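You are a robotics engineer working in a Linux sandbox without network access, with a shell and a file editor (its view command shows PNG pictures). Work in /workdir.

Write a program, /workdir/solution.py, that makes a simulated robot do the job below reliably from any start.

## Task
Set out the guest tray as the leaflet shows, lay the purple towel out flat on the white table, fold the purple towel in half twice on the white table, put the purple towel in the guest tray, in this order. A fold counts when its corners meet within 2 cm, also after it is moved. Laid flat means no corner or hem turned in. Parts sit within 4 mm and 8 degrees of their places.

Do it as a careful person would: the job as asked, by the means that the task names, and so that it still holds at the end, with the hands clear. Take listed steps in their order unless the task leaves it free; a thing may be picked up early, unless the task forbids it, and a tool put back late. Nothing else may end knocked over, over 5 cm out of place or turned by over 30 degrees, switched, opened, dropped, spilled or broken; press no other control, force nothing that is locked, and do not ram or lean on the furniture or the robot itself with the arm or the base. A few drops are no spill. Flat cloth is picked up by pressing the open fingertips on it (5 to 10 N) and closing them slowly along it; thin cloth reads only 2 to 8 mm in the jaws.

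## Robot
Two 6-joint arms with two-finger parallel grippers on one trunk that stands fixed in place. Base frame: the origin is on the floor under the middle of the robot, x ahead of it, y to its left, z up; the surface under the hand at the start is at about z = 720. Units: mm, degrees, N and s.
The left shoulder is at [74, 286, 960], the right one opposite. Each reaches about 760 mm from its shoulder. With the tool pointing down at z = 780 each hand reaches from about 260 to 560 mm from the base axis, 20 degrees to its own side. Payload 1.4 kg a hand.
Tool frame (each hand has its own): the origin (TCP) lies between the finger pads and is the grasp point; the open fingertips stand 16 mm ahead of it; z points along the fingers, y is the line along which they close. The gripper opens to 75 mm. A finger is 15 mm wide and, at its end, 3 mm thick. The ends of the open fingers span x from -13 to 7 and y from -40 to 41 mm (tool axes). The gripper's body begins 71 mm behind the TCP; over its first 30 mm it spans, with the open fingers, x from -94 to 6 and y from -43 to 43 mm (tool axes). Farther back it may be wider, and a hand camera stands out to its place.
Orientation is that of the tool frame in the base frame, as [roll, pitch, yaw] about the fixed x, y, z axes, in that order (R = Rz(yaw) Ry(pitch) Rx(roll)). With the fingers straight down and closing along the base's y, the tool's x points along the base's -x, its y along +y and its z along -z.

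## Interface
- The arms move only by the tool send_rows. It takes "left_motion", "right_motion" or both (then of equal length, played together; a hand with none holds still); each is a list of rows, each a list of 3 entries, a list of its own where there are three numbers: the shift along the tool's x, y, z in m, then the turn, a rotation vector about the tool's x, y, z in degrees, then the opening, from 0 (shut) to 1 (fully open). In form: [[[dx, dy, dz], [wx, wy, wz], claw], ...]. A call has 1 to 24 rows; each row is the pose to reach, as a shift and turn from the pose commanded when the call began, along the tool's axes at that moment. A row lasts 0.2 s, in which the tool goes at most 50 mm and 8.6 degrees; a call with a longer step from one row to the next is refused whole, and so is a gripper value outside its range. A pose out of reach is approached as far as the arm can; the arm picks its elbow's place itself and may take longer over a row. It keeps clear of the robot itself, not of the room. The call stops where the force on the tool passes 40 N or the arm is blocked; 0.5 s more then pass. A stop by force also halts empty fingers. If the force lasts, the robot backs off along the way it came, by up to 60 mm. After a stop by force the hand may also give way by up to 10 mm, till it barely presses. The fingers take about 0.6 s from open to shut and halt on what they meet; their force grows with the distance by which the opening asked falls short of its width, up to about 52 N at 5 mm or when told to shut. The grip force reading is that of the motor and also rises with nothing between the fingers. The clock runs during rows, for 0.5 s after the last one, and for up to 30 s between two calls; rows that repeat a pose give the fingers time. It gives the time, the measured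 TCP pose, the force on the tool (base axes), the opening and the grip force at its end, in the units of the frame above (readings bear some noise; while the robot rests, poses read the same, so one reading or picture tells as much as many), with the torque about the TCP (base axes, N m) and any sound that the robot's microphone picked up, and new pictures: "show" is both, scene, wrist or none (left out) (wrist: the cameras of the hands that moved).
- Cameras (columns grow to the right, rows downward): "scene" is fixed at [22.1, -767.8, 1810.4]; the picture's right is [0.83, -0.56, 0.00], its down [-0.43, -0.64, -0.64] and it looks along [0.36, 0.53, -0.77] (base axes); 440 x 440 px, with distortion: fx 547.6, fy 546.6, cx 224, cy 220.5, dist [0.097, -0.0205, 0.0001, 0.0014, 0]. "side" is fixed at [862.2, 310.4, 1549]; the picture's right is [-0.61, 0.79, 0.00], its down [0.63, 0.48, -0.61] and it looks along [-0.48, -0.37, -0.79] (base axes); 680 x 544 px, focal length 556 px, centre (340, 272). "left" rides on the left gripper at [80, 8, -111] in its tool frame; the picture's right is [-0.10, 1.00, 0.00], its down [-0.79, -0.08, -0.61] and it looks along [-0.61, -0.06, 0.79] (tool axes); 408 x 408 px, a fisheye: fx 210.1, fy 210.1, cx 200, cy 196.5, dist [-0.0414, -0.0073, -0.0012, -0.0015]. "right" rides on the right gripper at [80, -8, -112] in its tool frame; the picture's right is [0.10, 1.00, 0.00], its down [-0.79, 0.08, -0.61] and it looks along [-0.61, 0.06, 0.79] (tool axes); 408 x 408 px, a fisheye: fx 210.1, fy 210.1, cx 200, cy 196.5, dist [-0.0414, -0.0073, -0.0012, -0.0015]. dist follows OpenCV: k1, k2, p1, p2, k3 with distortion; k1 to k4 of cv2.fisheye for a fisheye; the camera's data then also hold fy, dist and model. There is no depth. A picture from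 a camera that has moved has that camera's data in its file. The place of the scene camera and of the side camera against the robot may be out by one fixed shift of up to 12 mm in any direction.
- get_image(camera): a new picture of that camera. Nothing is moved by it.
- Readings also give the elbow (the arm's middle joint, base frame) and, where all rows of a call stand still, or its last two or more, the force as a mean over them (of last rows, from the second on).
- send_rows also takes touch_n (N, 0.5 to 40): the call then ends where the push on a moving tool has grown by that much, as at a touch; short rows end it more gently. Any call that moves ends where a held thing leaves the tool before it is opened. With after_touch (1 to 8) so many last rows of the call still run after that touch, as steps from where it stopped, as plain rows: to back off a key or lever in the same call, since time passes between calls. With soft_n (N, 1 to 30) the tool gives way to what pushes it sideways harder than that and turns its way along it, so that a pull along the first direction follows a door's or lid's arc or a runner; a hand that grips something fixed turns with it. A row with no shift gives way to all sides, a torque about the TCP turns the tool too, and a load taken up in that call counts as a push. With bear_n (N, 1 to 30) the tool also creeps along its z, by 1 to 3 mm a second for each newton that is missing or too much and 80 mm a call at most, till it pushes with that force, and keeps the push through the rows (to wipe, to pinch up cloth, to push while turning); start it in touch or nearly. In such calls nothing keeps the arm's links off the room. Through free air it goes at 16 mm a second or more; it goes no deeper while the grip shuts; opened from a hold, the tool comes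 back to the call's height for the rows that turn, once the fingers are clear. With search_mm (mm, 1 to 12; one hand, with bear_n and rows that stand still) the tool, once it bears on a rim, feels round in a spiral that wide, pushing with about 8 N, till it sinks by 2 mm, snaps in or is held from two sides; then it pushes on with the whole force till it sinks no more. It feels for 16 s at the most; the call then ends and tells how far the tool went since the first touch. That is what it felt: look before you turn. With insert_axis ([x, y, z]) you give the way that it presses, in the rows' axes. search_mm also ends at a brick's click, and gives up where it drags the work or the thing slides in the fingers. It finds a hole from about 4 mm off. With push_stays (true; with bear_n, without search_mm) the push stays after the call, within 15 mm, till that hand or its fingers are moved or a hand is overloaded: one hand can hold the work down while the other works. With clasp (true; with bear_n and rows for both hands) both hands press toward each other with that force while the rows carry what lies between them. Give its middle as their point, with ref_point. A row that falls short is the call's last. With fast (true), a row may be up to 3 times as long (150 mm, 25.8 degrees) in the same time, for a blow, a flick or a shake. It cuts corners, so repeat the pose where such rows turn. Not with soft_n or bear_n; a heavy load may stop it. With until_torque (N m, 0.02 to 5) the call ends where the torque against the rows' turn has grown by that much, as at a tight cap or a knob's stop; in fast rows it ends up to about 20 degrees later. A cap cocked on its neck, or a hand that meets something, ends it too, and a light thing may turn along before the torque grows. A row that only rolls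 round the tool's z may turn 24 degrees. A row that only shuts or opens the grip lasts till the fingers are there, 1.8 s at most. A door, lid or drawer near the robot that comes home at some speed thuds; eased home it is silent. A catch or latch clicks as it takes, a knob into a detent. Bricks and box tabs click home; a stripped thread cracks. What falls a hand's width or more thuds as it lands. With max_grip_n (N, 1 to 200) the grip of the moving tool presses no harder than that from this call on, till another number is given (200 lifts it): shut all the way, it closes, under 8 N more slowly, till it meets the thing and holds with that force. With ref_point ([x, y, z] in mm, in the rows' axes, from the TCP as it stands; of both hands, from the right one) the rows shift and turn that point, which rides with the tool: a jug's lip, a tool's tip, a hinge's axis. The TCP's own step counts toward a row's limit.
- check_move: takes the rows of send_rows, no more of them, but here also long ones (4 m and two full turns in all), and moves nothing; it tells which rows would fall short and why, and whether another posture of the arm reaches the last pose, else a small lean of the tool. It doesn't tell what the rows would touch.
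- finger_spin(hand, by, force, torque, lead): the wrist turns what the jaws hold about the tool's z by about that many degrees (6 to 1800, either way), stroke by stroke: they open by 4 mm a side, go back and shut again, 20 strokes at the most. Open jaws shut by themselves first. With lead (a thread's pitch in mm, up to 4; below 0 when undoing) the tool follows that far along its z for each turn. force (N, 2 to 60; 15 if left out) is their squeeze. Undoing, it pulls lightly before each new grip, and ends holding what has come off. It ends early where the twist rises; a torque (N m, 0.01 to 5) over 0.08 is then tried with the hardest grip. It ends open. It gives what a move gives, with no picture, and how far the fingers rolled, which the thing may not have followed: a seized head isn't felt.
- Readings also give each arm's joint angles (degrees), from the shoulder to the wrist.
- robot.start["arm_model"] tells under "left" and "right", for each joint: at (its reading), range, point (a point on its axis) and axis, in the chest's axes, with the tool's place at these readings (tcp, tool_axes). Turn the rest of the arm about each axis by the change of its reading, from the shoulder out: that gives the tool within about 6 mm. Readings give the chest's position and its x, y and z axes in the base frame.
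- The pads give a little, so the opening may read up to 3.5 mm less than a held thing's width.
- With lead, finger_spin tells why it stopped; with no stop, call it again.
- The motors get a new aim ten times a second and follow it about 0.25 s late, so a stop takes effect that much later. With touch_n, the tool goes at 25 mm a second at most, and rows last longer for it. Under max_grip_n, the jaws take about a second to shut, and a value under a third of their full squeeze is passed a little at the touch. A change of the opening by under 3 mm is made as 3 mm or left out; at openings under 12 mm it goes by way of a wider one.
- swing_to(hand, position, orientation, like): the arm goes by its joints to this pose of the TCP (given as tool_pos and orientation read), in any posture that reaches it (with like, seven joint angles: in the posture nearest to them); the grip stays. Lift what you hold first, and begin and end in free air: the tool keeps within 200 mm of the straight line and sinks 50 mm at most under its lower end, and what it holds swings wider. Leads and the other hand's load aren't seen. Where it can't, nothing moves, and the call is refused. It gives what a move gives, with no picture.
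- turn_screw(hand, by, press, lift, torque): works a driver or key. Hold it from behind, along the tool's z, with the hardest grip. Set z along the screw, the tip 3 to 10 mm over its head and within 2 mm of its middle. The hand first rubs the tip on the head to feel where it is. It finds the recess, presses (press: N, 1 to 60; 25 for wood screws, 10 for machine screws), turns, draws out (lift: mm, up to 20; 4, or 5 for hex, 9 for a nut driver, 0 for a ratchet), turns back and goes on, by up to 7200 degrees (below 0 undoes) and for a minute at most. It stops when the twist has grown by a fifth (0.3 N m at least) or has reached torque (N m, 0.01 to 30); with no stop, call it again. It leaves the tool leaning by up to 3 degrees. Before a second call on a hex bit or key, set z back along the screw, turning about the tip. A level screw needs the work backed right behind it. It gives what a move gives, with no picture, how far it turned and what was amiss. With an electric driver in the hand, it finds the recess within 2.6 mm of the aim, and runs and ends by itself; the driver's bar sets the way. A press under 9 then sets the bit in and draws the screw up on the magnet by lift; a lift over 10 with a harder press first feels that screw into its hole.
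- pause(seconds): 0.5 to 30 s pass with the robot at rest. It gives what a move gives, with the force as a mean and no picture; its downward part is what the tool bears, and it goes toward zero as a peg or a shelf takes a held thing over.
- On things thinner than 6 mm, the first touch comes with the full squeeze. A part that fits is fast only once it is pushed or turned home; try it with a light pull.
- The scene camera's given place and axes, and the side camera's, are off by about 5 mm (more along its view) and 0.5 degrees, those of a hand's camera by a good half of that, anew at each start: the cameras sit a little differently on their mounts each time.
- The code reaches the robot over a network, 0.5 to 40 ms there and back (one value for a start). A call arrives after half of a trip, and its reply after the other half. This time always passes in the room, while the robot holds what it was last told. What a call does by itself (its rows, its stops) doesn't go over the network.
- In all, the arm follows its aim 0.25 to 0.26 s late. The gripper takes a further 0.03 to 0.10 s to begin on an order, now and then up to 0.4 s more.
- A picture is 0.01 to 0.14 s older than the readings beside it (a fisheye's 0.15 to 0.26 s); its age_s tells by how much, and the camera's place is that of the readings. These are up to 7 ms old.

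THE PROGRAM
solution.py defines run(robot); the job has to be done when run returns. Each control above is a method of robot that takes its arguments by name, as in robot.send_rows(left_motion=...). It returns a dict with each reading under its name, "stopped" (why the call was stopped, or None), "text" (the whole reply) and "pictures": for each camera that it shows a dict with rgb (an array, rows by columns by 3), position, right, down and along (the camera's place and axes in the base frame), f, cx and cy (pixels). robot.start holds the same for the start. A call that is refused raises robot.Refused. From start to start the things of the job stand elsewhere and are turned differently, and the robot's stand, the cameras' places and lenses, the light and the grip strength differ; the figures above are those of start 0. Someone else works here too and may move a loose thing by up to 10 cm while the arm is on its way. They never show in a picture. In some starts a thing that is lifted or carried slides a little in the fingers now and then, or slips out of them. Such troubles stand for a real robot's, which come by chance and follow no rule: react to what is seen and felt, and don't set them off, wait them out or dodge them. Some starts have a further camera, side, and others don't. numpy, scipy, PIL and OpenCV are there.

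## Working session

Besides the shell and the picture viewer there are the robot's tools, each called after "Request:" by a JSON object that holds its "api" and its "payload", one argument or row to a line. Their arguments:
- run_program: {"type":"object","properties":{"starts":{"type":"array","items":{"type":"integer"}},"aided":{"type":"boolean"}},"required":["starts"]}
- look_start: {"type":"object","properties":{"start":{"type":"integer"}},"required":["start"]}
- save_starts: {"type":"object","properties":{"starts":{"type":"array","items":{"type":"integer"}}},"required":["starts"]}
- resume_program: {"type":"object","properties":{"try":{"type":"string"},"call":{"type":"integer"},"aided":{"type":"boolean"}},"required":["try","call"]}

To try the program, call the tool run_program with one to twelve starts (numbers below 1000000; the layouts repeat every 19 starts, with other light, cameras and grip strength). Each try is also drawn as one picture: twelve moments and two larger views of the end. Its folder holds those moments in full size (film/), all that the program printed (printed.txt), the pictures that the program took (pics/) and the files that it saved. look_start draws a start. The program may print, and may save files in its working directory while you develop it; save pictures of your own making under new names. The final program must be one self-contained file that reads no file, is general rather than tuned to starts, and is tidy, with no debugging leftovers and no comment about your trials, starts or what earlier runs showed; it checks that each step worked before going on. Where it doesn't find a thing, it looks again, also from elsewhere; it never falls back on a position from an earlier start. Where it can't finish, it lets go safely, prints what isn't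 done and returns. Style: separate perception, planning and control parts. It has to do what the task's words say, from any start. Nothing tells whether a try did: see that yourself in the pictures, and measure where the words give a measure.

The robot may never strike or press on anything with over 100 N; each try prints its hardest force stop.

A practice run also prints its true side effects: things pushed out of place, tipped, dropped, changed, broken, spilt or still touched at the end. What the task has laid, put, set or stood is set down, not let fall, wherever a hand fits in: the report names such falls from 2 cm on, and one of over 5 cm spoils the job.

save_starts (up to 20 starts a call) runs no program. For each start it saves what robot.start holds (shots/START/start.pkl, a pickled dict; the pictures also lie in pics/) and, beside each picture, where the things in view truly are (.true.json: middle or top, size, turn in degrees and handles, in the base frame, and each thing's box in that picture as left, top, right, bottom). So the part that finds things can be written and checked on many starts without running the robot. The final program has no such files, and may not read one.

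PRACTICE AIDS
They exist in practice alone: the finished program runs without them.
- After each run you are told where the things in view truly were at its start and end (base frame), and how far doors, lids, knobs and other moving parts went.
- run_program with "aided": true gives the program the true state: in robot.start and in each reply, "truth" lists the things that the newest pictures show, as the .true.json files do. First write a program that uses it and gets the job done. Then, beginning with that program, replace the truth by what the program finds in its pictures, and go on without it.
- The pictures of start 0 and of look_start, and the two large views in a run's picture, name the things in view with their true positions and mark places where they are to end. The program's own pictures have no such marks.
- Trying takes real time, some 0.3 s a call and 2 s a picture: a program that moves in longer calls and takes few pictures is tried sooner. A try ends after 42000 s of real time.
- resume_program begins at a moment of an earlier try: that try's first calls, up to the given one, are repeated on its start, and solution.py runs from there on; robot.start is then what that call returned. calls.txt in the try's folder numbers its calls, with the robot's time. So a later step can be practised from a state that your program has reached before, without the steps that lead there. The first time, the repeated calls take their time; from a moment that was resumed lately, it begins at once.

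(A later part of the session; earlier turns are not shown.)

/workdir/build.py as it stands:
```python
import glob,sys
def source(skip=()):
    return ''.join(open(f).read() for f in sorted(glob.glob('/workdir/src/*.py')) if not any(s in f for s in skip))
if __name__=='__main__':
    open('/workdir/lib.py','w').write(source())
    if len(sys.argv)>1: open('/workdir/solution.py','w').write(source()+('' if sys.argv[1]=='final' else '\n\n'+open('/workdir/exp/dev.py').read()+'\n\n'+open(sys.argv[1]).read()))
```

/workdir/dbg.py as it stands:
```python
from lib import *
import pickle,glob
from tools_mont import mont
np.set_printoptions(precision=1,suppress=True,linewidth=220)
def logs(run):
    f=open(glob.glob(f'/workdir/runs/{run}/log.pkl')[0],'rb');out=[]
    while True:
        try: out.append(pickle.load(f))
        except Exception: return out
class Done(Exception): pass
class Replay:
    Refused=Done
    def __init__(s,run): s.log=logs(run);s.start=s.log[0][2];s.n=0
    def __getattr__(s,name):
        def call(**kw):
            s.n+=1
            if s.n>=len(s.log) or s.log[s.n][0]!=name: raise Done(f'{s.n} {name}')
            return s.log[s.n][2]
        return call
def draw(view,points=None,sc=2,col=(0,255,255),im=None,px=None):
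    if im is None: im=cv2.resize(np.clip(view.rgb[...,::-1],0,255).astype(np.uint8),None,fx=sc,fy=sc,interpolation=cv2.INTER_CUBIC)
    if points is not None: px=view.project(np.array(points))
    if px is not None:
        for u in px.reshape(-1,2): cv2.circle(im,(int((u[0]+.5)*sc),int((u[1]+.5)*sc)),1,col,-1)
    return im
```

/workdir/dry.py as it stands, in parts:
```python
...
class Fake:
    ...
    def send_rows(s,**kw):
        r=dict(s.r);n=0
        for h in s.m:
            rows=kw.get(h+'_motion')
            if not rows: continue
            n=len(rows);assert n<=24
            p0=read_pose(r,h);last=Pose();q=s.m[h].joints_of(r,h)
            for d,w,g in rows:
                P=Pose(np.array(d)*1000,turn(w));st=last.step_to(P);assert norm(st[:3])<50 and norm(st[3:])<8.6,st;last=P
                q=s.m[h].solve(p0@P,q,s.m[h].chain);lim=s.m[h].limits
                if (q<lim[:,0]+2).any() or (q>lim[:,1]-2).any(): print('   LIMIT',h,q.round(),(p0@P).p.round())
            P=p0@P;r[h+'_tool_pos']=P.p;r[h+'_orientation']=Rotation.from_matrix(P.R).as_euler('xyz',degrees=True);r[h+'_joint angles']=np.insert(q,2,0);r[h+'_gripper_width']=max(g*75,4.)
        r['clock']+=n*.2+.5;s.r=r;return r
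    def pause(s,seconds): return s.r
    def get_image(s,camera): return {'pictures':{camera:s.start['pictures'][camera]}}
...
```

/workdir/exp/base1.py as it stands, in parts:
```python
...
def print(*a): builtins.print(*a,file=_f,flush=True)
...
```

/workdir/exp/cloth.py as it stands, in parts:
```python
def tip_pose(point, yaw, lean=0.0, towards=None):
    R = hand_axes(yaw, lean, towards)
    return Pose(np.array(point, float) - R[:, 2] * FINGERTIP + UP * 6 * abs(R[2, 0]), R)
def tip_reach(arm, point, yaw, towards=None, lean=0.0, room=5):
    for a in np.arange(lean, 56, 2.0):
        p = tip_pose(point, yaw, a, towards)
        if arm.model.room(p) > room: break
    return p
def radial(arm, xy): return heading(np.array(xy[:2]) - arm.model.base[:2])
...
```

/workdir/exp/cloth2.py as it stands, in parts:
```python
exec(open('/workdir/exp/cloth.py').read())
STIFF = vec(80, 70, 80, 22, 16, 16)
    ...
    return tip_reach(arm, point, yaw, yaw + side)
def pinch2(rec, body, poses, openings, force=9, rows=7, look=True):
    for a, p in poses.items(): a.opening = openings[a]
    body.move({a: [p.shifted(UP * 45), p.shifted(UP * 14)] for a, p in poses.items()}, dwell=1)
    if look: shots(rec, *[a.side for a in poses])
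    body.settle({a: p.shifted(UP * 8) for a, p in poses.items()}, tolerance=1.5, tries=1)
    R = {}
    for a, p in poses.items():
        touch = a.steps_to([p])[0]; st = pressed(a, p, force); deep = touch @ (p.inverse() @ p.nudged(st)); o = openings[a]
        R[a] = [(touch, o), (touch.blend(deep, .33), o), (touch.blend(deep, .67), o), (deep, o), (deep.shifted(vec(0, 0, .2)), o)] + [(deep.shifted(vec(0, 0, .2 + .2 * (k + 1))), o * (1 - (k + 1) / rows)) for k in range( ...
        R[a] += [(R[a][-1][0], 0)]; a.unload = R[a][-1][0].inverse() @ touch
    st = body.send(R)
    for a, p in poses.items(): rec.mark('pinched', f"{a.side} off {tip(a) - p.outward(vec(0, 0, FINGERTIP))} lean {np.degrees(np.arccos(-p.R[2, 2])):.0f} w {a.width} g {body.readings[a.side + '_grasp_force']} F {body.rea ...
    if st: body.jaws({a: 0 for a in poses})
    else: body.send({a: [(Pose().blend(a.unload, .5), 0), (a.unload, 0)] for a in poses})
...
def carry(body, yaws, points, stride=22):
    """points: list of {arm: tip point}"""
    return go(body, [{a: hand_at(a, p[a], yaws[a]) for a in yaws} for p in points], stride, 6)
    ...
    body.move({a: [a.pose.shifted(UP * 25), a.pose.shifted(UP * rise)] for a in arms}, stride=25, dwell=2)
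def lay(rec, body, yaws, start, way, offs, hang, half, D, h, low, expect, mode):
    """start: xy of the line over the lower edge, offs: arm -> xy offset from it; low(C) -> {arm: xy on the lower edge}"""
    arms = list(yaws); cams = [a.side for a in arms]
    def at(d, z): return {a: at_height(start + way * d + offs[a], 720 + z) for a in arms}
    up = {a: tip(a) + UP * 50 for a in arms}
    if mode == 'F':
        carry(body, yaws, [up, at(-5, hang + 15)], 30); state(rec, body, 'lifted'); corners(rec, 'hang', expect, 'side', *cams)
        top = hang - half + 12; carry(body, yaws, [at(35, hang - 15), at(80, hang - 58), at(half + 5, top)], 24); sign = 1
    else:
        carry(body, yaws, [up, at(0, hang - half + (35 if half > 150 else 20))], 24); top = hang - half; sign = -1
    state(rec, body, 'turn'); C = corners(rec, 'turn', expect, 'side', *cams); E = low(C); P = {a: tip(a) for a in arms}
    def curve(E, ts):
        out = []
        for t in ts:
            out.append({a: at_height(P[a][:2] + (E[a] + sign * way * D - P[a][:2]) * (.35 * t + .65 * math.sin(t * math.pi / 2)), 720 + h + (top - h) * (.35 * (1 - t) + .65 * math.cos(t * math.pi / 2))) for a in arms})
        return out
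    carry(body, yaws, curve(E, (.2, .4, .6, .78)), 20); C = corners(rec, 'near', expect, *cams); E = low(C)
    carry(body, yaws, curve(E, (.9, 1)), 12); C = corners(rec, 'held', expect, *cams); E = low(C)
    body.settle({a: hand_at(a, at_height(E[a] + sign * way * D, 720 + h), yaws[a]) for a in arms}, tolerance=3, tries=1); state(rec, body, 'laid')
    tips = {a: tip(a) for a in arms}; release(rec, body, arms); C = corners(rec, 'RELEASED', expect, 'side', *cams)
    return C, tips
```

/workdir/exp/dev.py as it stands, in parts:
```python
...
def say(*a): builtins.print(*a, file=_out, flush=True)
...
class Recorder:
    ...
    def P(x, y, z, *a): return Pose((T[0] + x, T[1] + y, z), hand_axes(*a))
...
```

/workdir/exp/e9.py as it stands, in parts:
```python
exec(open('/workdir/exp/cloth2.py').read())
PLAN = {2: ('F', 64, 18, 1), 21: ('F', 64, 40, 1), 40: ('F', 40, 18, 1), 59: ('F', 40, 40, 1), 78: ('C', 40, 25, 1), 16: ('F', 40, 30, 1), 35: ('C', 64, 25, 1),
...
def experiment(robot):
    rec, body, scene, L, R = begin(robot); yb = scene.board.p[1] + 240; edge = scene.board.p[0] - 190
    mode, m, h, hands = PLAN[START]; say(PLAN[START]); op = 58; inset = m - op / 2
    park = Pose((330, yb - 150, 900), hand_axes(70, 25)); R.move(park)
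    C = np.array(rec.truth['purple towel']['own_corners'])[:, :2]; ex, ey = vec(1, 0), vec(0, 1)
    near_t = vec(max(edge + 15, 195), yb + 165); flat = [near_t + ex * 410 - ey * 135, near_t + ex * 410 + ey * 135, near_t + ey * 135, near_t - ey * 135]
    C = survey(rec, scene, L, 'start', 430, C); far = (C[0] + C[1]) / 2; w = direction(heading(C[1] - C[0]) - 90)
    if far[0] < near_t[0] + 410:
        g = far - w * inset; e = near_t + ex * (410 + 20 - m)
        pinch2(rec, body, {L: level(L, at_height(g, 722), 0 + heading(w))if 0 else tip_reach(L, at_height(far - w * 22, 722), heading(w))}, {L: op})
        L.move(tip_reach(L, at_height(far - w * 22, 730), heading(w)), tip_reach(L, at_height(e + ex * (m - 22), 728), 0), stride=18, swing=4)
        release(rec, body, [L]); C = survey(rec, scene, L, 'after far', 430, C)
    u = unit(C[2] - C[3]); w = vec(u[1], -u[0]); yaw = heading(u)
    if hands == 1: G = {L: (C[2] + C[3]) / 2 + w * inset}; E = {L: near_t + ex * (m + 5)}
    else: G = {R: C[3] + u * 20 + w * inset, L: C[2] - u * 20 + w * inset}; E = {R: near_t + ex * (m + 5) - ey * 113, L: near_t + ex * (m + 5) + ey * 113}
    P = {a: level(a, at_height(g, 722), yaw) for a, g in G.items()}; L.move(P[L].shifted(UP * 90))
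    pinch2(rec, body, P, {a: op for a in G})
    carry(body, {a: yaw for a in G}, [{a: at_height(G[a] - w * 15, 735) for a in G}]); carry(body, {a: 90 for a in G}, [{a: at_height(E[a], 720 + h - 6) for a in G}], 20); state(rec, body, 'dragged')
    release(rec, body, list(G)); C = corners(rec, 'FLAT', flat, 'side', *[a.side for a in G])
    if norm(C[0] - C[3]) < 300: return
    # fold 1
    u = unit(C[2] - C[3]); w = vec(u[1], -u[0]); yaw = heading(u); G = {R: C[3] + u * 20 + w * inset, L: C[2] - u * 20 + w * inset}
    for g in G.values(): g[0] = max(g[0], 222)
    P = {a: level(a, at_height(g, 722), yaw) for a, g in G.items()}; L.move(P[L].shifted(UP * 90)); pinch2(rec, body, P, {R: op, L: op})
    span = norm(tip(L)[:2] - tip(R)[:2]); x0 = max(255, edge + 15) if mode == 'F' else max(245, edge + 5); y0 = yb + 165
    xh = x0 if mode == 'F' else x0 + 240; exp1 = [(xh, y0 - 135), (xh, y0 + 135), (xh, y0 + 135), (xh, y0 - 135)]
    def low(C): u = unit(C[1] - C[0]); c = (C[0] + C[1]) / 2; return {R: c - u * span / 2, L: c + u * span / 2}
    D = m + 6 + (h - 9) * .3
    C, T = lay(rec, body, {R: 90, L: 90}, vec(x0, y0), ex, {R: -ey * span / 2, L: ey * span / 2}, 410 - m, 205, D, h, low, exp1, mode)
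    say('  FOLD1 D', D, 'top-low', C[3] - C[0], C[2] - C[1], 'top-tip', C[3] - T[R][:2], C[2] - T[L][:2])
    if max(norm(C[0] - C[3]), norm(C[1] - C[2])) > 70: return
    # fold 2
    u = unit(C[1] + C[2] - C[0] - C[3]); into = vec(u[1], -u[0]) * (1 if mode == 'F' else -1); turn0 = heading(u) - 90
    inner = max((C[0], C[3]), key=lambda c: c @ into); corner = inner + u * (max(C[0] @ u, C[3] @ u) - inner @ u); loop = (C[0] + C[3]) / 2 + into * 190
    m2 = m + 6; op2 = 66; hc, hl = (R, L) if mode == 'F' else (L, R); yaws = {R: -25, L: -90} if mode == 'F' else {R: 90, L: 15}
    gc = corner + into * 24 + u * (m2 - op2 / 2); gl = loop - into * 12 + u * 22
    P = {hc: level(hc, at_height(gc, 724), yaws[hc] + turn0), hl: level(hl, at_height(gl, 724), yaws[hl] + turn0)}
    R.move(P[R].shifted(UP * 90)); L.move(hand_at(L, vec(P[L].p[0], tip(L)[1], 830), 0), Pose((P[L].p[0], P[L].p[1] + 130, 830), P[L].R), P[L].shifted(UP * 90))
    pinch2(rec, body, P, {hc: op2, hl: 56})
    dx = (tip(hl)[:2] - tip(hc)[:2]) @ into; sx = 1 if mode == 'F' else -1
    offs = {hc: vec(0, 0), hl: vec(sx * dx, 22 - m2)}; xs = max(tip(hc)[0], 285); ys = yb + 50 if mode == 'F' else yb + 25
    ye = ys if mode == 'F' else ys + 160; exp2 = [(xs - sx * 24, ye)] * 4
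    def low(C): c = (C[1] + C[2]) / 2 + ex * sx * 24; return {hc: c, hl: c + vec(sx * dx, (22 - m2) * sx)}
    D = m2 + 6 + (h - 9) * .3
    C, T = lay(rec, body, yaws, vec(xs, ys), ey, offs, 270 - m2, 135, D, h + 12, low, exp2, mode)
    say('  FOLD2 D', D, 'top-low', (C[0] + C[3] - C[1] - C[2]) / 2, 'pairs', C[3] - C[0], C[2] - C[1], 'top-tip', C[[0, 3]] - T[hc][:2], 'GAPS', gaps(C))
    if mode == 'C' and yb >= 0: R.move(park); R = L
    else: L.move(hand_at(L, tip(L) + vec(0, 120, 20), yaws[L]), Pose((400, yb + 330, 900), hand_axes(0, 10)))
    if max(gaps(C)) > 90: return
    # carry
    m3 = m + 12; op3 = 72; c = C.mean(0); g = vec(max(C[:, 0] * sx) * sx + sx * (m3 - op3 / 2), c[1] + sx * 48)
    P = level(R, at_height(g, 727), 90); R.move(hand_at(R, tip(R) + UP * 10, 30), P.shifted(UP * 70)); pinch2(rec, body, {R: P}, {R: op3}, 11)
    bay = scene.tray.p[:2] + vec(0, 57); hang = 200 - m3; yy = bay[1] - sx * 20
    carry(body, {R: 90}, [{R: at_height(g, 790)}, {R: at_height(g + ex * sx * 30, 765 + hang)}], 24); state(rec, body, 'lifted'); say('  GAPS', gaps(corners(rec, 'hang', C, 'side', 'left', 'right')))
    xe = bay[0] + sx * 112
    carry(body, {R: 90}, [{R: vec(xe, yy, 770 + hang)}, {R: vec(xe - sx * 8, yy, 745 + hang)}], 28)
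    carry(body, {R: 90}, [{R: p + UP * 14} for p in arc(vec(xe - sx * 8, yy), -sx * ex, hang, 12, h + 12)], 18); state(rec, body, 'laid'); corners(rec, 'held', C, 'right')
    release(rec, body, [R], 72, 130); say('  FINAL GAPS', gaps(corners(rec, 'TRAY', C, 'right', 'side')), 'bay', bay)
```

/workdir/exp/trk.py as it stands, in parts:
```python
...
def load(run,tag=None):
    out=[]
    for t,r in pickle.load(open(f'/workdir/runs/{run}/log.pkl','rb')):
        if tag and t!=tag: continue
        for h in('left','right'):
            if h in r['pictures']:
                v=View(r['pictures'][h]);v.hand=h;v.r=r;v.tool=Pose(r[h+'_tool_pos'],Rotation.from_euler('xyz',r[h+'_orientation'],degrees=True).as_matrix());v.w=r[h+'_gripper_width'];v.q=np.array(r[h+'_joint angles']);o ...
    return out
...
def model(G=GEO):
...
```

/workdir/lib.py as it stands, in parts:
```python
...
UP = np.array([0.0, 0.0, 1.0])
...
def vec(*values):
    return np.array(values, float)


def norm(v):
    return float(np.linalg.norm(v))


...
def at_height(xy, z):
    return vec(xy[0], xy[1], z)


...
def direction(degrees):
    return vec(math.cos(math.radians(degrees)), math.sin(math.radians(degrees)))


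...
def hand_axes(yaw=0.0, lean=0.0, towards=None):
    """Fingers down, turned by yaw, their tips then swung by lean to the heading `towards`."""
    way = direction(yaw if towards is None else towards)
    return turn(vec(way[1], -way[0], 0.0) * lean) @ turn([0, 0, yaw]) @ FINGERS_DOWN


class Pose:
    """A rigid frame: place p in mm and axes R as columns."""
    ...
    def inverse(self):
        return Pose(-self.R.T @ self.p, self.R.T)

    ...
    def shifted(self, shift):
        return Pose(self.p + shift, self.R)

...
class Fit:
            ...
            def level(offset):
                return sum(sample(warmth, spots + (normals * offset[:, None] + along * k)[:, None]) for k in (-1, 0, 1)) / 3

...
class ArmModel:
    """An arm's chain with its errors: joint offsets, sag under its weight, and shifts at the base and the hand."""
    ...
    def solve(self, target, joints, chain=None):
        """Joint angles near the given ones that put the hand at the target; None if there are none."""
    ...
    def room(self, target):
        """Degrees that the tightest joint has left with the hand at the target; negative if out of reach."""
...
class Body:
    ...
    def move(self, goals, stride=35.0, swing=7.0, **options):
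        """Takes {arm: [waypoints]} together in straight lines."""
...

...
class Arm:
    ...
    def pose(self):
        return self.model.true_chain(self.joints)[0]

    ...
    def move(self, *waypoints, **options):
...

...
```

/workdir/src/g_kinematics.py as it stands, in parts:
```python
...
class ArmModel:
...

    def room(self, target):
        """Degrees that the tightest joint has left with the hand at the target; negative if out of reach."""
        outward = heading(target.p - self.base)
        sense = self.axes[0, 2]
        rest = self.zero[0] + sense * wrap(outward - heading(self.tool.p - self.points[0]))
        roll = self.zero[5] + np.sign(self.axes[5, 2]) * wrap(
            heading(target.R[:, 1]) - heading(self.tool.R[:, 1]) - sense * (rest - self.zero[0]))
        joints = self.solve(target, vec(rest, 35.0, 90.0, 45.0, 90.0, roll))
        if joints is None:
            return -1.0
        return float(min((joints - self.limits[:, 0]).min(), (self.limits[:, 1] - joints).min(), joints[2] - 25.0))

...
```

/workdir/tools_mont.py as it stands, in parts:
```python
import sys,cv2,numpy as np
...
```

```bash
cd /workdir; python - <<'E'
s=open('dry.py').read()
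s=s.replace("print('   LIMIT',h,q.round(),(p0@P).p.round())","s.limit(h,q,(p0@P).p)").replace("    def pause(","    def limit(s,h,q,p):\n        if s.r['clock']!=getattr(s,'lc',-1) and getattr(s,'nl',0)<3: print('   LIMIT',round(s.r['clock']),h,q.round(),p.round());s.nl=getattr(s,'nl',0)+1\n        s.lc=s.r['clock']\n    def pause(")
open('dry.py','w').write(s)
E
cat > t18.py <<'E'
from dbg import *
st=pickle.load(open(f'shots/2/start.pkl','rb'));m=ArmModel(st,'left')
for yaw in (90,60,0,-60,-90):
  for z in (738,780,850):
    print(yaw,z,[(l,min([x for x in range(150,400,5) if m.room(Pose((x,280,z),hand_axes(yaw,l,0)))>4] or [0])) for l in (-30,-20,-10,0,10,20)])
print(m.solve(Pose((260,280,738),hand_axes(90)),vec(0,35,90,45,90,90)),m.solve(Pose((260,180,738),hand_axes(90)),vec(0,35,90,45,90,90)))
E
python t18.py
```

```text
90 738 [(-30, 150), (-20, 150), (-10, 150), (0, 185), (10, 225), (20, 265)]
90 780 [(-30, 150), (-20, 150), (-10, 150), (0, 165), (10, 210), (20, 260)]
90 850 [(-30, 150), (-20, 150), (-10, 150), (0, 150), (10, 150), (20, 150)]
60 738 [(-30, 150), (-20, 150), (-10, 150), (0, 160), (10, 205), (20, 245)]
60 780 [(-30, 150), (-20, 150), (-10, 150), (0, 150), (10, 190), (20, 235)]
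60 850 [(-30, 150), (-20, 150), (-10, 150), (0, 150), (10, 150), (20, 150)]
0 738 [(-30, 150), (-20, 150), (-10, 150), (0, 150), (10, 180), (20, 225)]
0 780 [(-30, 150), (-20, 150), (-10, 150), (0, 150), (10, 165), (20, 210)]
0 850 [(-30, 150), (-20, 150), (-10, 150), (0, 150), (10, 150), (20, 150)]
-60 738 [(-30, 150), (-20, 150), (-10, 150), (0, 150), (10, 190), (20, 235)]
-60 780 [(-30, 150), (-20, 150), (-10, 150), (0, 150), (10, 175), (20, 220)]
-60 850 [(-30, 150), (-20, 150), (-10, 150), (0, 150), (10, 150), (20, 150)]
-90 738 [(-30, 150), (-20, 150), (-10, 150), (0, 165), (10, 210), (20, 250)]
-90 780 [(-30, 150), (-20, 150), (-10, 150), (0, 150), (10, 195), (20, 240)]
-90 850 [(-30, 150), (-20, 150), (-10, 150), (0, 150), (10, 150), (20, 150)]
[ -6.9  17.6 153.    9.2  90.   83.1] [ 20.8  19.2 150.1  10.5  90.  110.8]
```

```bash
cd /workdir; python - <<'E'
s=open('exp/cloth.py').read()
s=s.replace("""    for a in np.arange(lean, 56, 2.0):
        p = tip_pose(point, yaw, a, towards)
        if arm.model.room(p) > room: break
    return p""","""    best = None
    for a in np.arange(lean, 56, 2.0):
        p = tip_pose(point, yaw, a, towards); r = arm.model.room(p)
        if r > room: return p
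        if best is None or r > best[0] + .3: best = (r, p)
    say('   tight', arm.side, np.round(point), round(yaw), round(best[0])); return best[1]""")
open('exp/cloth.py','w').write(s)
s=open('exp/e9.py').read()
s=s.replace("yb + 165","max(yb + 165, 115)").replace("ys = yb + 50 if mode == 'F' else yb + 25","ys = y0 - 115 if mode == 'F' else y0 - 140")
s=s.replace("    P = {a: level(a, at_height(g, 722), yaw) for a, g in G.items()}; L.move(P[L].shifted(UP * 90))\n","    flip = -180 if hands == 1 and E[L][1] < 230 else 0; yaw += flip\n    P = {a: level(a, at_height(g, 722), yaw) for a, g in G.items()}; L.move(P[L].shifted(UP * 90))\n")
s=s.replace("carry(body, {a: 90 for a in G}","carry(body, {a: 90 + flip for a in G}")
s=s.replace("    if norm(C[0] - C[3]) < 300: return\n","    if norm(C[0] - C[3]) < 300: return\n    if flip: L.move(Pose((330, near_t[1] + 100, 860), hand_axes(0)))\n")
a=s.index("    # carry");s=s[:a]+"    ry = 90 if R.side == 'right' else -90\n"+s[a:].replace("{R: 90}","{R: ry}").replace("727), 90)","727), ry)")
open('exp/e9.py','w').write(s)
E
python build.py exp/e9.py; python dry.py 2 21 40 59 78 16 35 97 3 22 9 7 2>&1 | grep  "=====\|LIMIT\|Trace\|FINAL\|fail\|tight" | cut -c1-200 | head -60
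```

```text
===== 2
  FINAL GAPS [0, 0, 0, 0, 0, 0] bay [ 355. -105.]
===== 21
  FINAL GAPS [0, 0, 0, 0, 0, 0] bay [ 355. -105.]
===== 40
  FINAL GAPS [0, 0, 0, 0, 0, 0] bay [ 355. -105.]
===== 59
  FINAL GAPS [0, 0, 0, 0, 0, 0] bay [ 355. -105.]
===== 78
  FINAL GAPS [0, 0, 0, 0, 0, 0] bay [ 355. -105.]
===== 16
  FINAL GAPS [0, 0, 0, 0, 0, 0] bay [355.  -5.]
===== 35
  FINAL GAPS [0, 0, 0, 0, 0, 0] bay [355.  -5.]
===== 97
  FINAL GAPS [0, 0, 0, 0, 0, 0] bay [ 355. -105.]
===== 3
  FINAL GAPS [0, 0, 0, 0, 0, 0] bay [ 355. -205.]
===== 22
  FINAL GAPS [0, 0, 0, 0, 0, 0] bay [ 355. -205.]
===== 9
  FINAL GAPS [0, 0, 0, 0, 0, 0] bay [455.  -5.]
===== 7
  FINAL GAPS [0, 0, 0, 0, 0, 0] bay [355.  -5.]
```

```bash
cd /workdir; python - <<'E'
s=open('exp/cloth2.py').read()
s=s.replace("force=9, rows=7, look=True):","force=9, rows=7, look=True, drift=None):")
s=s.replace("[(deep.shifted(vec(0, 0, .2 + .2 * (k + 1))), o * (1 - (k + 1) / rows)) for k in range(rows)]","[(deep.shifted(vec(0, 0, .2 + .2 * (k + 1)) + dr * min(1, (k + 1.7) / rows)), o * (1 - (k + 1) / rows)) for k in range(rows)]")
s=s.replace("; o = openings[a]\n","; o = openings[a]; dr = a.pose.R.T @ at_height(drift[a], 0) if drift else np.zeros(3)\n")
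s=s.replace("R[a][-1][0].inverse() @ touch","R[a][-1][0].inverse() @ touch.shifted(dr)")
s=s.replace("def lay(rec, body, yaws, start, way, offs, hang, half, D, h, low, expect, mode):","def lay(rec, body, yaws, start, way, offs, M, half, h, low, expect, mode):")
s=s.replace("cams = [a.side for a in arms]\n","cams = [a.side for a in arms]; m = max(M.values()); hang = 2 * half - m; D = {a: M[a] + 6 + (h - 9) * .3 for a in arms}; say('  D', list(D.values()))\n")
s=s.replace("at_height(start + way * d + offs[a], 720 + z)","at_height(start + way * d + offs[a], 720 + z + m - M[a])")
s=s.replace("sign * way * D ","sign * way * D[a] ").replace("sign * way * D,","sign * way * D[a],").replace("720 + h + (top - h) *","720 + h + (top + m - M[a] - h) *")
open('exp/cloth2.py','w').write(s)
s=open('exp/e9.py').read()
s=s.replace("    D = m + 6 + (h - 9) * .3\n","").replace("410 - m, 205, D, h,","{R: m, L: m}, 205, h,").replace("'  FOLD1 D', D,","'  FOLD1',").replace("'  FOLD2 D', D,","'  FOLD2',")
s=s.replace("{R: -25, L: -90}","{R: 20, L: -90}").replace("{R: 90, L: 15}","{R: 90, L: 20}").replace("into * 190","into * 195")
s=s.replace("gc = corner + into * 24 + u * (m2 - op2 / 2); gl = loop - into * 12 + u * 22","cl = direction(yaws[hc] + turn0 + 90); gc = corner + into * 18 + u * m2 - cl * op2 / 2; gl = loop - into * 10 + u * 22")
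s=s.replace("pinch2(rec, body, P, {hc: op2, hl: 56})","pinch2(rec, body, P, {hc: op2, hl: 50}, drift={hc: cl * 28, hl: -into * 20})")
s=s.replace("hl: vec(sx * dx, 22 - m2)}","hl: vec(sx * dx, 0)}").replace("c + vec(sx * dx, (22 - m2) * sx)}","c + vec(sx * dx, 0)}").replace("ex * sx * 24","ex * sx * 18").replace("xs - sx * 24","xs - sx * 18")
s=s.replace("    D = m2 + 6 + (h - 9) * .3\n","").replace("offs, 270 - m2, 135, D, h + 12,","offs, {hc: m2, hl: 28}, 135, h + 10,")
open('exp/e9.py','w').write(s)
E
python build.py exp/e9.py; python dry.py 2 21 40 59 78 16 35 97 3 22 9 7 2>&1 | grep  "=====\|LIMIT\|Trace\|fail\|tight" | cut -c1-200 | head -40 | tr '\n' ' '; python dry.py 16 | grep -v "TOWEL" | cut -c1-150 | tail -14
```

```text
===== 2 ===== 21 ===== 40 ===== 59 ===== 78 ===== 16 Traceback (most recent call last):   File "/workdir/solution.py", line 780, in run   File "/workdir/solution.py", line 826, in experiment   File "<string>", line 24, in pinch2   File "/workdir/solutio failed, see out.txt ===== 35 ===== 97 ===== 3 ===== 22 ===== 9 Traceback (most recent call last):   File "/workdir/solution.py", line 780, in run   File "/workdir/solution.py", line 826, in experiment   File "<string>", line 24, in pinch2   File "/workdir/solutio failed, see out.txt ===== 7 Traceback (most recent call last):   File "/workdir/solution.py", line 780, in run   File "/workdir/solution.py", line 826, in experiment   File "<string>", line 24, in pinch2   File "/workdir/solutio failed, see out.txt ===== 16
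#8 t=23 w=0 taught [ 0.   0.   0.   0.   0.   0.   1.  -1.3  1.3  0.   0.   0.   0.   0.   0.   0.   0.   0. ] [ 0.   0.   0.   0.   0.   0.   1.  -1.
('F', 40, 30, 1)
#16 t=35 w=0 pinched left off [-14.1   0.4 -20.8] lean 0 w 4.0 g 0.1 F [-0.8, 0.3, 0.3]
#19 t=39 w=0 dragged left tip [240.  265.7 744. ] w 4.0 g 0.1
#30 t=50 w=0 pinched right off [ -4.9 -11.9 -33.8] lean 0 w 4.0 g 0.0 F [0.8, -0.2, -0.4]
#30 t=50 w=0 pinched left off [ -5.5  -1.1 -11.8] lean 0 w 4.0 g 0.1 F [-0.8, 0.3, 0.3]
  D [52.3, 52.3]
#32 t=54 w=1 lifted left tip [ 250.   380.7 1106.2] w 4.0 g 0.1 right tip [ 250.   150.7 1108.4] w 4.0 g 0.0
#36 t=58 w=1 turn left tip [465.  380.7 897. ] w 4.0 g 0.1 right tip [465.  150.7 899.4] w 4.0 g 0.0
#45 t=62 w=2 laid left tip [307.3 380.7 750. ] w 4.0 g 0.1 right tip [307.3 150.7 750.5] w 4.0 g 0.0
  FOLD1 top-low [0. 0.] [0. 0.] top-tip [-52.3 -20. ] [-52.3  20. ]
Traceback (most recent call last):   File "/workdir/solution.py", line 780, in run   File "/workdir/solution.py", line 826, in experiment   File "<str
failed, see out.txt
```

```bash
cd /workdir; python dry.py 16 | tail -2 | cut -c1-900; sed -n 20,26p exp/cloth2.py | cut -c1-200
```

```text
Traceback (most recent call last):   File "/workdir/solution.py", line 780, in run   File "/workdir/solution.py", line 826, in experiment   File "<string>", line 24, in pinch2   File "/workdir/solution.py", line 561, in send   File "/workdir/solution.py", line 754, in call   File "/workdir/dry.py", line 22, in send_rows TypeError: '>' not supported between instances of 'float' and 'NoneType' 
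failed, see out.txt
    for a, p in poses.items():
        touch = a.steps_to([p])[0]; st = pressed(a, p, force); deep = touch @ (p.inverse() @ p.nudged(st)); o = openings[a]; dr = a.pose.R.T @ at_height(drift[a], 0) if drift else np.zeros(3)
        R[a] = [(touch, o), (touch.blend(deep, .33), o), (touch.blend(deep, .67), o), (deep, o), (deep.shifted(vec(0, 0, .2)), o)] + [(deep.shifted(vec(0, 0, .2 + .2 * (k + 1)) + dr * min(1, (k + 1.7)
        R[a] += [(R[a][-1][0], 0)]; a.unload = R[a][-1][0].inverse() @ touch.shifted(dr)
    st = body.send(R)
    for a, p in poses.items(): rec.mark('pinched', f"{a.side} off {tip(a) - p.outward(vec(0, 0, FINGERTIP))} lean {np.degrees(np.arccos(-p.R[2, 2])):.0f} w {a.width} g {body.readings[a.side + '_grasp_
    if st: body.jaws({a: 0 for a in poses})
```

```bash
cd /workdir; python - <<'E'
s=open('exp/cloth.py').read()
s=s.replace("r = arm.model.room(p)\n","r = arm.model.room(p)\n        if point[2] < 728: r = min(r, arm.model.room(p.shifted(-UP * 25)) + 2)\n")
open('exp/cloth.py','w').write(s)
E
python build.py exp/e9.py; python dry.py 2 21 40 59 78 16 35 97 3 22 9 7 2>&1 | grep  "=====\|LIMIT\|Trace\|fail\|tight" | cut -c1-200 | head -40 | tr '\n' ' '; python dry.py 16 | grep -v "TOWEL" | cut -c1-150 | tail -12
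```

```text
===== 2 ===== 21 ===== 40 ===== 59 ===== 78 ===== 16 Traceback (most recent call last):   File "/workdir/solution.py", line 780, in run   File "/workdir/solution.py", line 826, in experiment   File "<string>", line 24, in pinch2   File "/workdir/solutio failed, see out.txt ===== 35 ===== 97 ===== 3 ===== 22 ===== 9 Traceback (most recent call last):   File "/workdir/solution.py", line 780, in run   File "/workdir/solution.py", line 826, in experiment   File "<string>", line 24, in pinch2   File "/workdir/solutio failed, see out.txt ===== 7 Traceback (most recent call last):   File "/workdir/solution.py", line 780, in run   File "/workdir/solution.py", line 826, in experiment   File "<string>", line 24, in pinch2   File "/workdir/solutio failed, see out.txt ('F', 40, 30, 1)
#16 t=35 w=0 pinched left off [-14.1   0.4 -20.8] lean 0 w 4.0 g 0.1 F [-0.8, 0.3, 0.3]
#19 t=39 w=0 dragged left tip [240.  265.7 744. ] w 4.0 g 0.1
#30 t=50 w=0 pinched right off [ -4.9 -11.9 -33.8] lean 0 w 4.0 g 0.0 F [0.8, -0.2, -0.4]
#30 t=50 w=0 pinched left off [ -5.5  -1.1 -11.8] lean 0 w 4.0 g 0.1 F [-0.8, 0.3, 0.3]
  D [52.3, 52.3]
#32 t=54 w=1 lifted left tip [ 250.   380.7 1106.2] w 4.0 g 0.1 right tip [ 250.   150.7 1108.4] w 4.0 g 0.0
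#36 t=58 w=1 turn left tip [465.  380.7 897. ] w 4.0 g 0.1 right tip [465.  150.7 899.4] w 4.0 g 0.0
#45 t=62 w=2 laid left tip [307.3 380.7 750. ] w 4.0 g 0.1 right tip [307.3 150.7 750.5] w 4.0 g 0.0
  FOLD1 top-low [0. 0.] [0. 0.] top-tip [-52.3 -20. ] [-52.3  20. ]
Traceback (most recent call last):   File "/workdir/solution.py", line 780, in run   File "/workdir/solution.py", line 826, in experiment   File "<str
failed, see out.txt
```

```bash
cd /workdir; sed -i 's/q=s.m\[h\].solve(p0@P,q,s.m\[h\].chain);lim/qq=q;q=s.m[h].solve(p0@P,q,s.m[h].chain);assert q is not None,(h,qq,(p0@P).p,d);lim/' dry.py; python dry.py 16 | tail -2 | cut -c300-900
```

```text
 line 21, in send_rows AssertionError: ('right', array([62. , 86.9, 21.1, 73. , 91.8, 42. ]), array([271. , 154.9, 714.5]), [0.010538287787036636, 0.01296858128719987, 0.043 
```

```bash
cd /workdir; python - <<'E'
s=open('exp/e9.py').read()
s=s.replace("{R: 20, L: -90}","{R: 90, L: -90}")
s=s.replace("gl = loop - into * 10 + u * 22\n","gl = loop - into * 10 + u * 22; side, Mc = 18, m2\n    if mode == 'F': cl = into; gc = corner + into * (m2 - op2 / 2) + u * 22; side, Mc = m2, 28\n")
s=s.replace("ex * sx * 18","ex * sx * side").replace("xs - sx * 18","xs - sx * side").replace("{hc: m2, hl: 28}","{hc: Mc, hl: 28}").replace("xs = max(tip(hc)[0], 285)","xs = tip(hc)[0]")
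open('exp/e9.py','w').write(s)
E
python build.py exp/e9.py; python dry.py 2 21 40 59 78 16 35 97 3 22 9 7 2>&1 | grep  "=====\|LIMIT\|Trace\|fail\|tight" | cut -c1-200 | head -40 | tr '\n' ' '; python dry.py 16 | grep -v "TOWEL" | cut -c1-150 | tail -12
```

```text
===== 2 ===== 21 ===== 40 ===== 59 ===== 78 ===== 16 Traceback (most recent call last):   File "/workdir/solution.py", line 780, in run   File "/workdir/solution.py", line 827, in experiment   File "<string>", line 24, in pinch2   File "/workdir/solutio failed, see out.txt ===== 35 ===== 97 ===== 3 ===== 22 ===== 9 ===== 7 Traceback (most recent call last):   File "/workdir/solution.py", line 780, in run   File "/workdir/solution.py", line 827, in experiment   File "<string>", line 24, in pinch2   File "/workdir/solutio failed, see out.txt ('F', 40, 30, 1)
#16 t=35 w=0 pinched left off [-14.1   0.4 -20.8] lean 0 w 4.0 g 0.1 F [-0.8, 0.3, 0.3]
#19 t=39 w=0 dragged left tip [240.  265.7 744. ] w 4.0 g 0.1
#30 t=50 w=0 pinched right off [ -4.9 -11.9 -33.8] lean 0 w 4.0 g 0.0 F [0.8, -0.2, -0.4]
#30 t=50 w=0 pinched left off [ -5.5  -1.1 -11.8] lean 0 w 4.0 g 0.1 F [-0.8, 0.3, 0.3]
  D [52.3, 52.3]
#32 t=54 w=1 lifted left tip [ 250.   380.7 1106.2] w 4.0 g 0.1 right tip [ 250.   150.7 1108.4] w 4.0 g 0.0
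#36 t=58 w=1 turn left tip [465.  380.7 897. ] w 4.0 g 0.1 right tip [465.  150.7 899.4] w 4.0 g 0.0
#45 t=62 w=2 laid left tip [307.3 380.7 750. ] w 4.0 g 0.1 right tip [307.3 150.7 750.5] w 4.0 g 0.0
  FOLD1 top-low [0. 0.] [0. 0.] top-tip [-52.3 -20. ] [-52.3  20. ]
Traceback (most recent call last):   File "/workdir/solution.py", line 780, in run   File "/workdir/solution.py", line 827, in experiment   File "<str
failed, see out.txt
```

```bash
cd /workdir; python - <<'E'
s=open('src/g_kinematics.py').read()
s=s.replace("def room(self, target):","def room(self, target, straightest=25.0):").replace("joints[2] - 25.0))","joints[2] - straightest))")
open('src/g_kinematics.py','w').write(s)
s=open('exp/cloth.py').read()
s=s.replace("r = arm.model.room(p)\n        if point[2] < 728: r = min(r, arm.model.room(p.shifted(-UP * 25)) + 2)\n","r = arm.model.room(p, 45 if point[2] < 728 else 28)\n")
open('exp/cloth.py','w').write(s)
E
python build.py exp/e9.py; python dry.py 2 21 40 59 78 16 35 97 3 22 9 7 2>&1 | grep  "=====\|LIMIT\|Trace\|fail\|tight" | cut -c1-200 | head -40 | tr '\n' ' '; python dry.py 16 | grep -v "TOWEL" | cut -c1-150 | tail -12
```

```text
===== 2 ===== 21 ===== 40 ===== 59 ===== 78 ===== 16 ===== 35 ===== 97 ===== 3 ===== 22 ===== 9 ===== 7 #60 t=79 w=2 pinched left off [-33.3   3.5 -24.7] lean 0 w 4.0 g 0.1 F [-0.8, 0.3, 0.3]
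  D [43.3, 43.3]
#62 t=82 w=2 lifted left tip [420.2 145.7 977.2] w 4.0 g 0.1 right tip [295.8 145.7 979. ] w 4.0 g 0.0
#66 t=84 w=2 turn left tip [420.2 290.7 839. ] w 4.0 g 0.1 right tip [295.8 290.7 842.4] w 4.0 g 0.0
#75 t=87 w=3 laid left tip [420.2 194.  760. ] w 4.0 g 0.1 right tip [295.8 194.  761.3] w 4.0 g 0.0
  FOLD2 top-low [0. 0.] pairs [0. 0.] [0. 0.] top-tip [[-46.  -43.3]
 [-46.  -43.3]] GAPS [0, 0, 0, 0, 0, 0]
#88 t=104 w=3 pinched right off [-10.1 -24.6 -52.5] lean 18 w 4.0 g 0.0 F [0.8, -0.2, -0.4]
#90 t=107 w=3 lifted left tip [402.8 430.7 884.2] w 66.0 g 0.1 right tip [295.8 198.7 915.2] w 4.0 g 0.0
  GAPS [0, 0, 0, 0, 0, 0]
#95 t=113 w=3 laid left tip [402.8 430.7 884.2] w 66.0 g 0.1 right tip [299. -25. 776.] w 4.0 g 0.0
  FINAL GAPS [0, 0, 0, 0, 0, 0] bay [355.  -5.]
```

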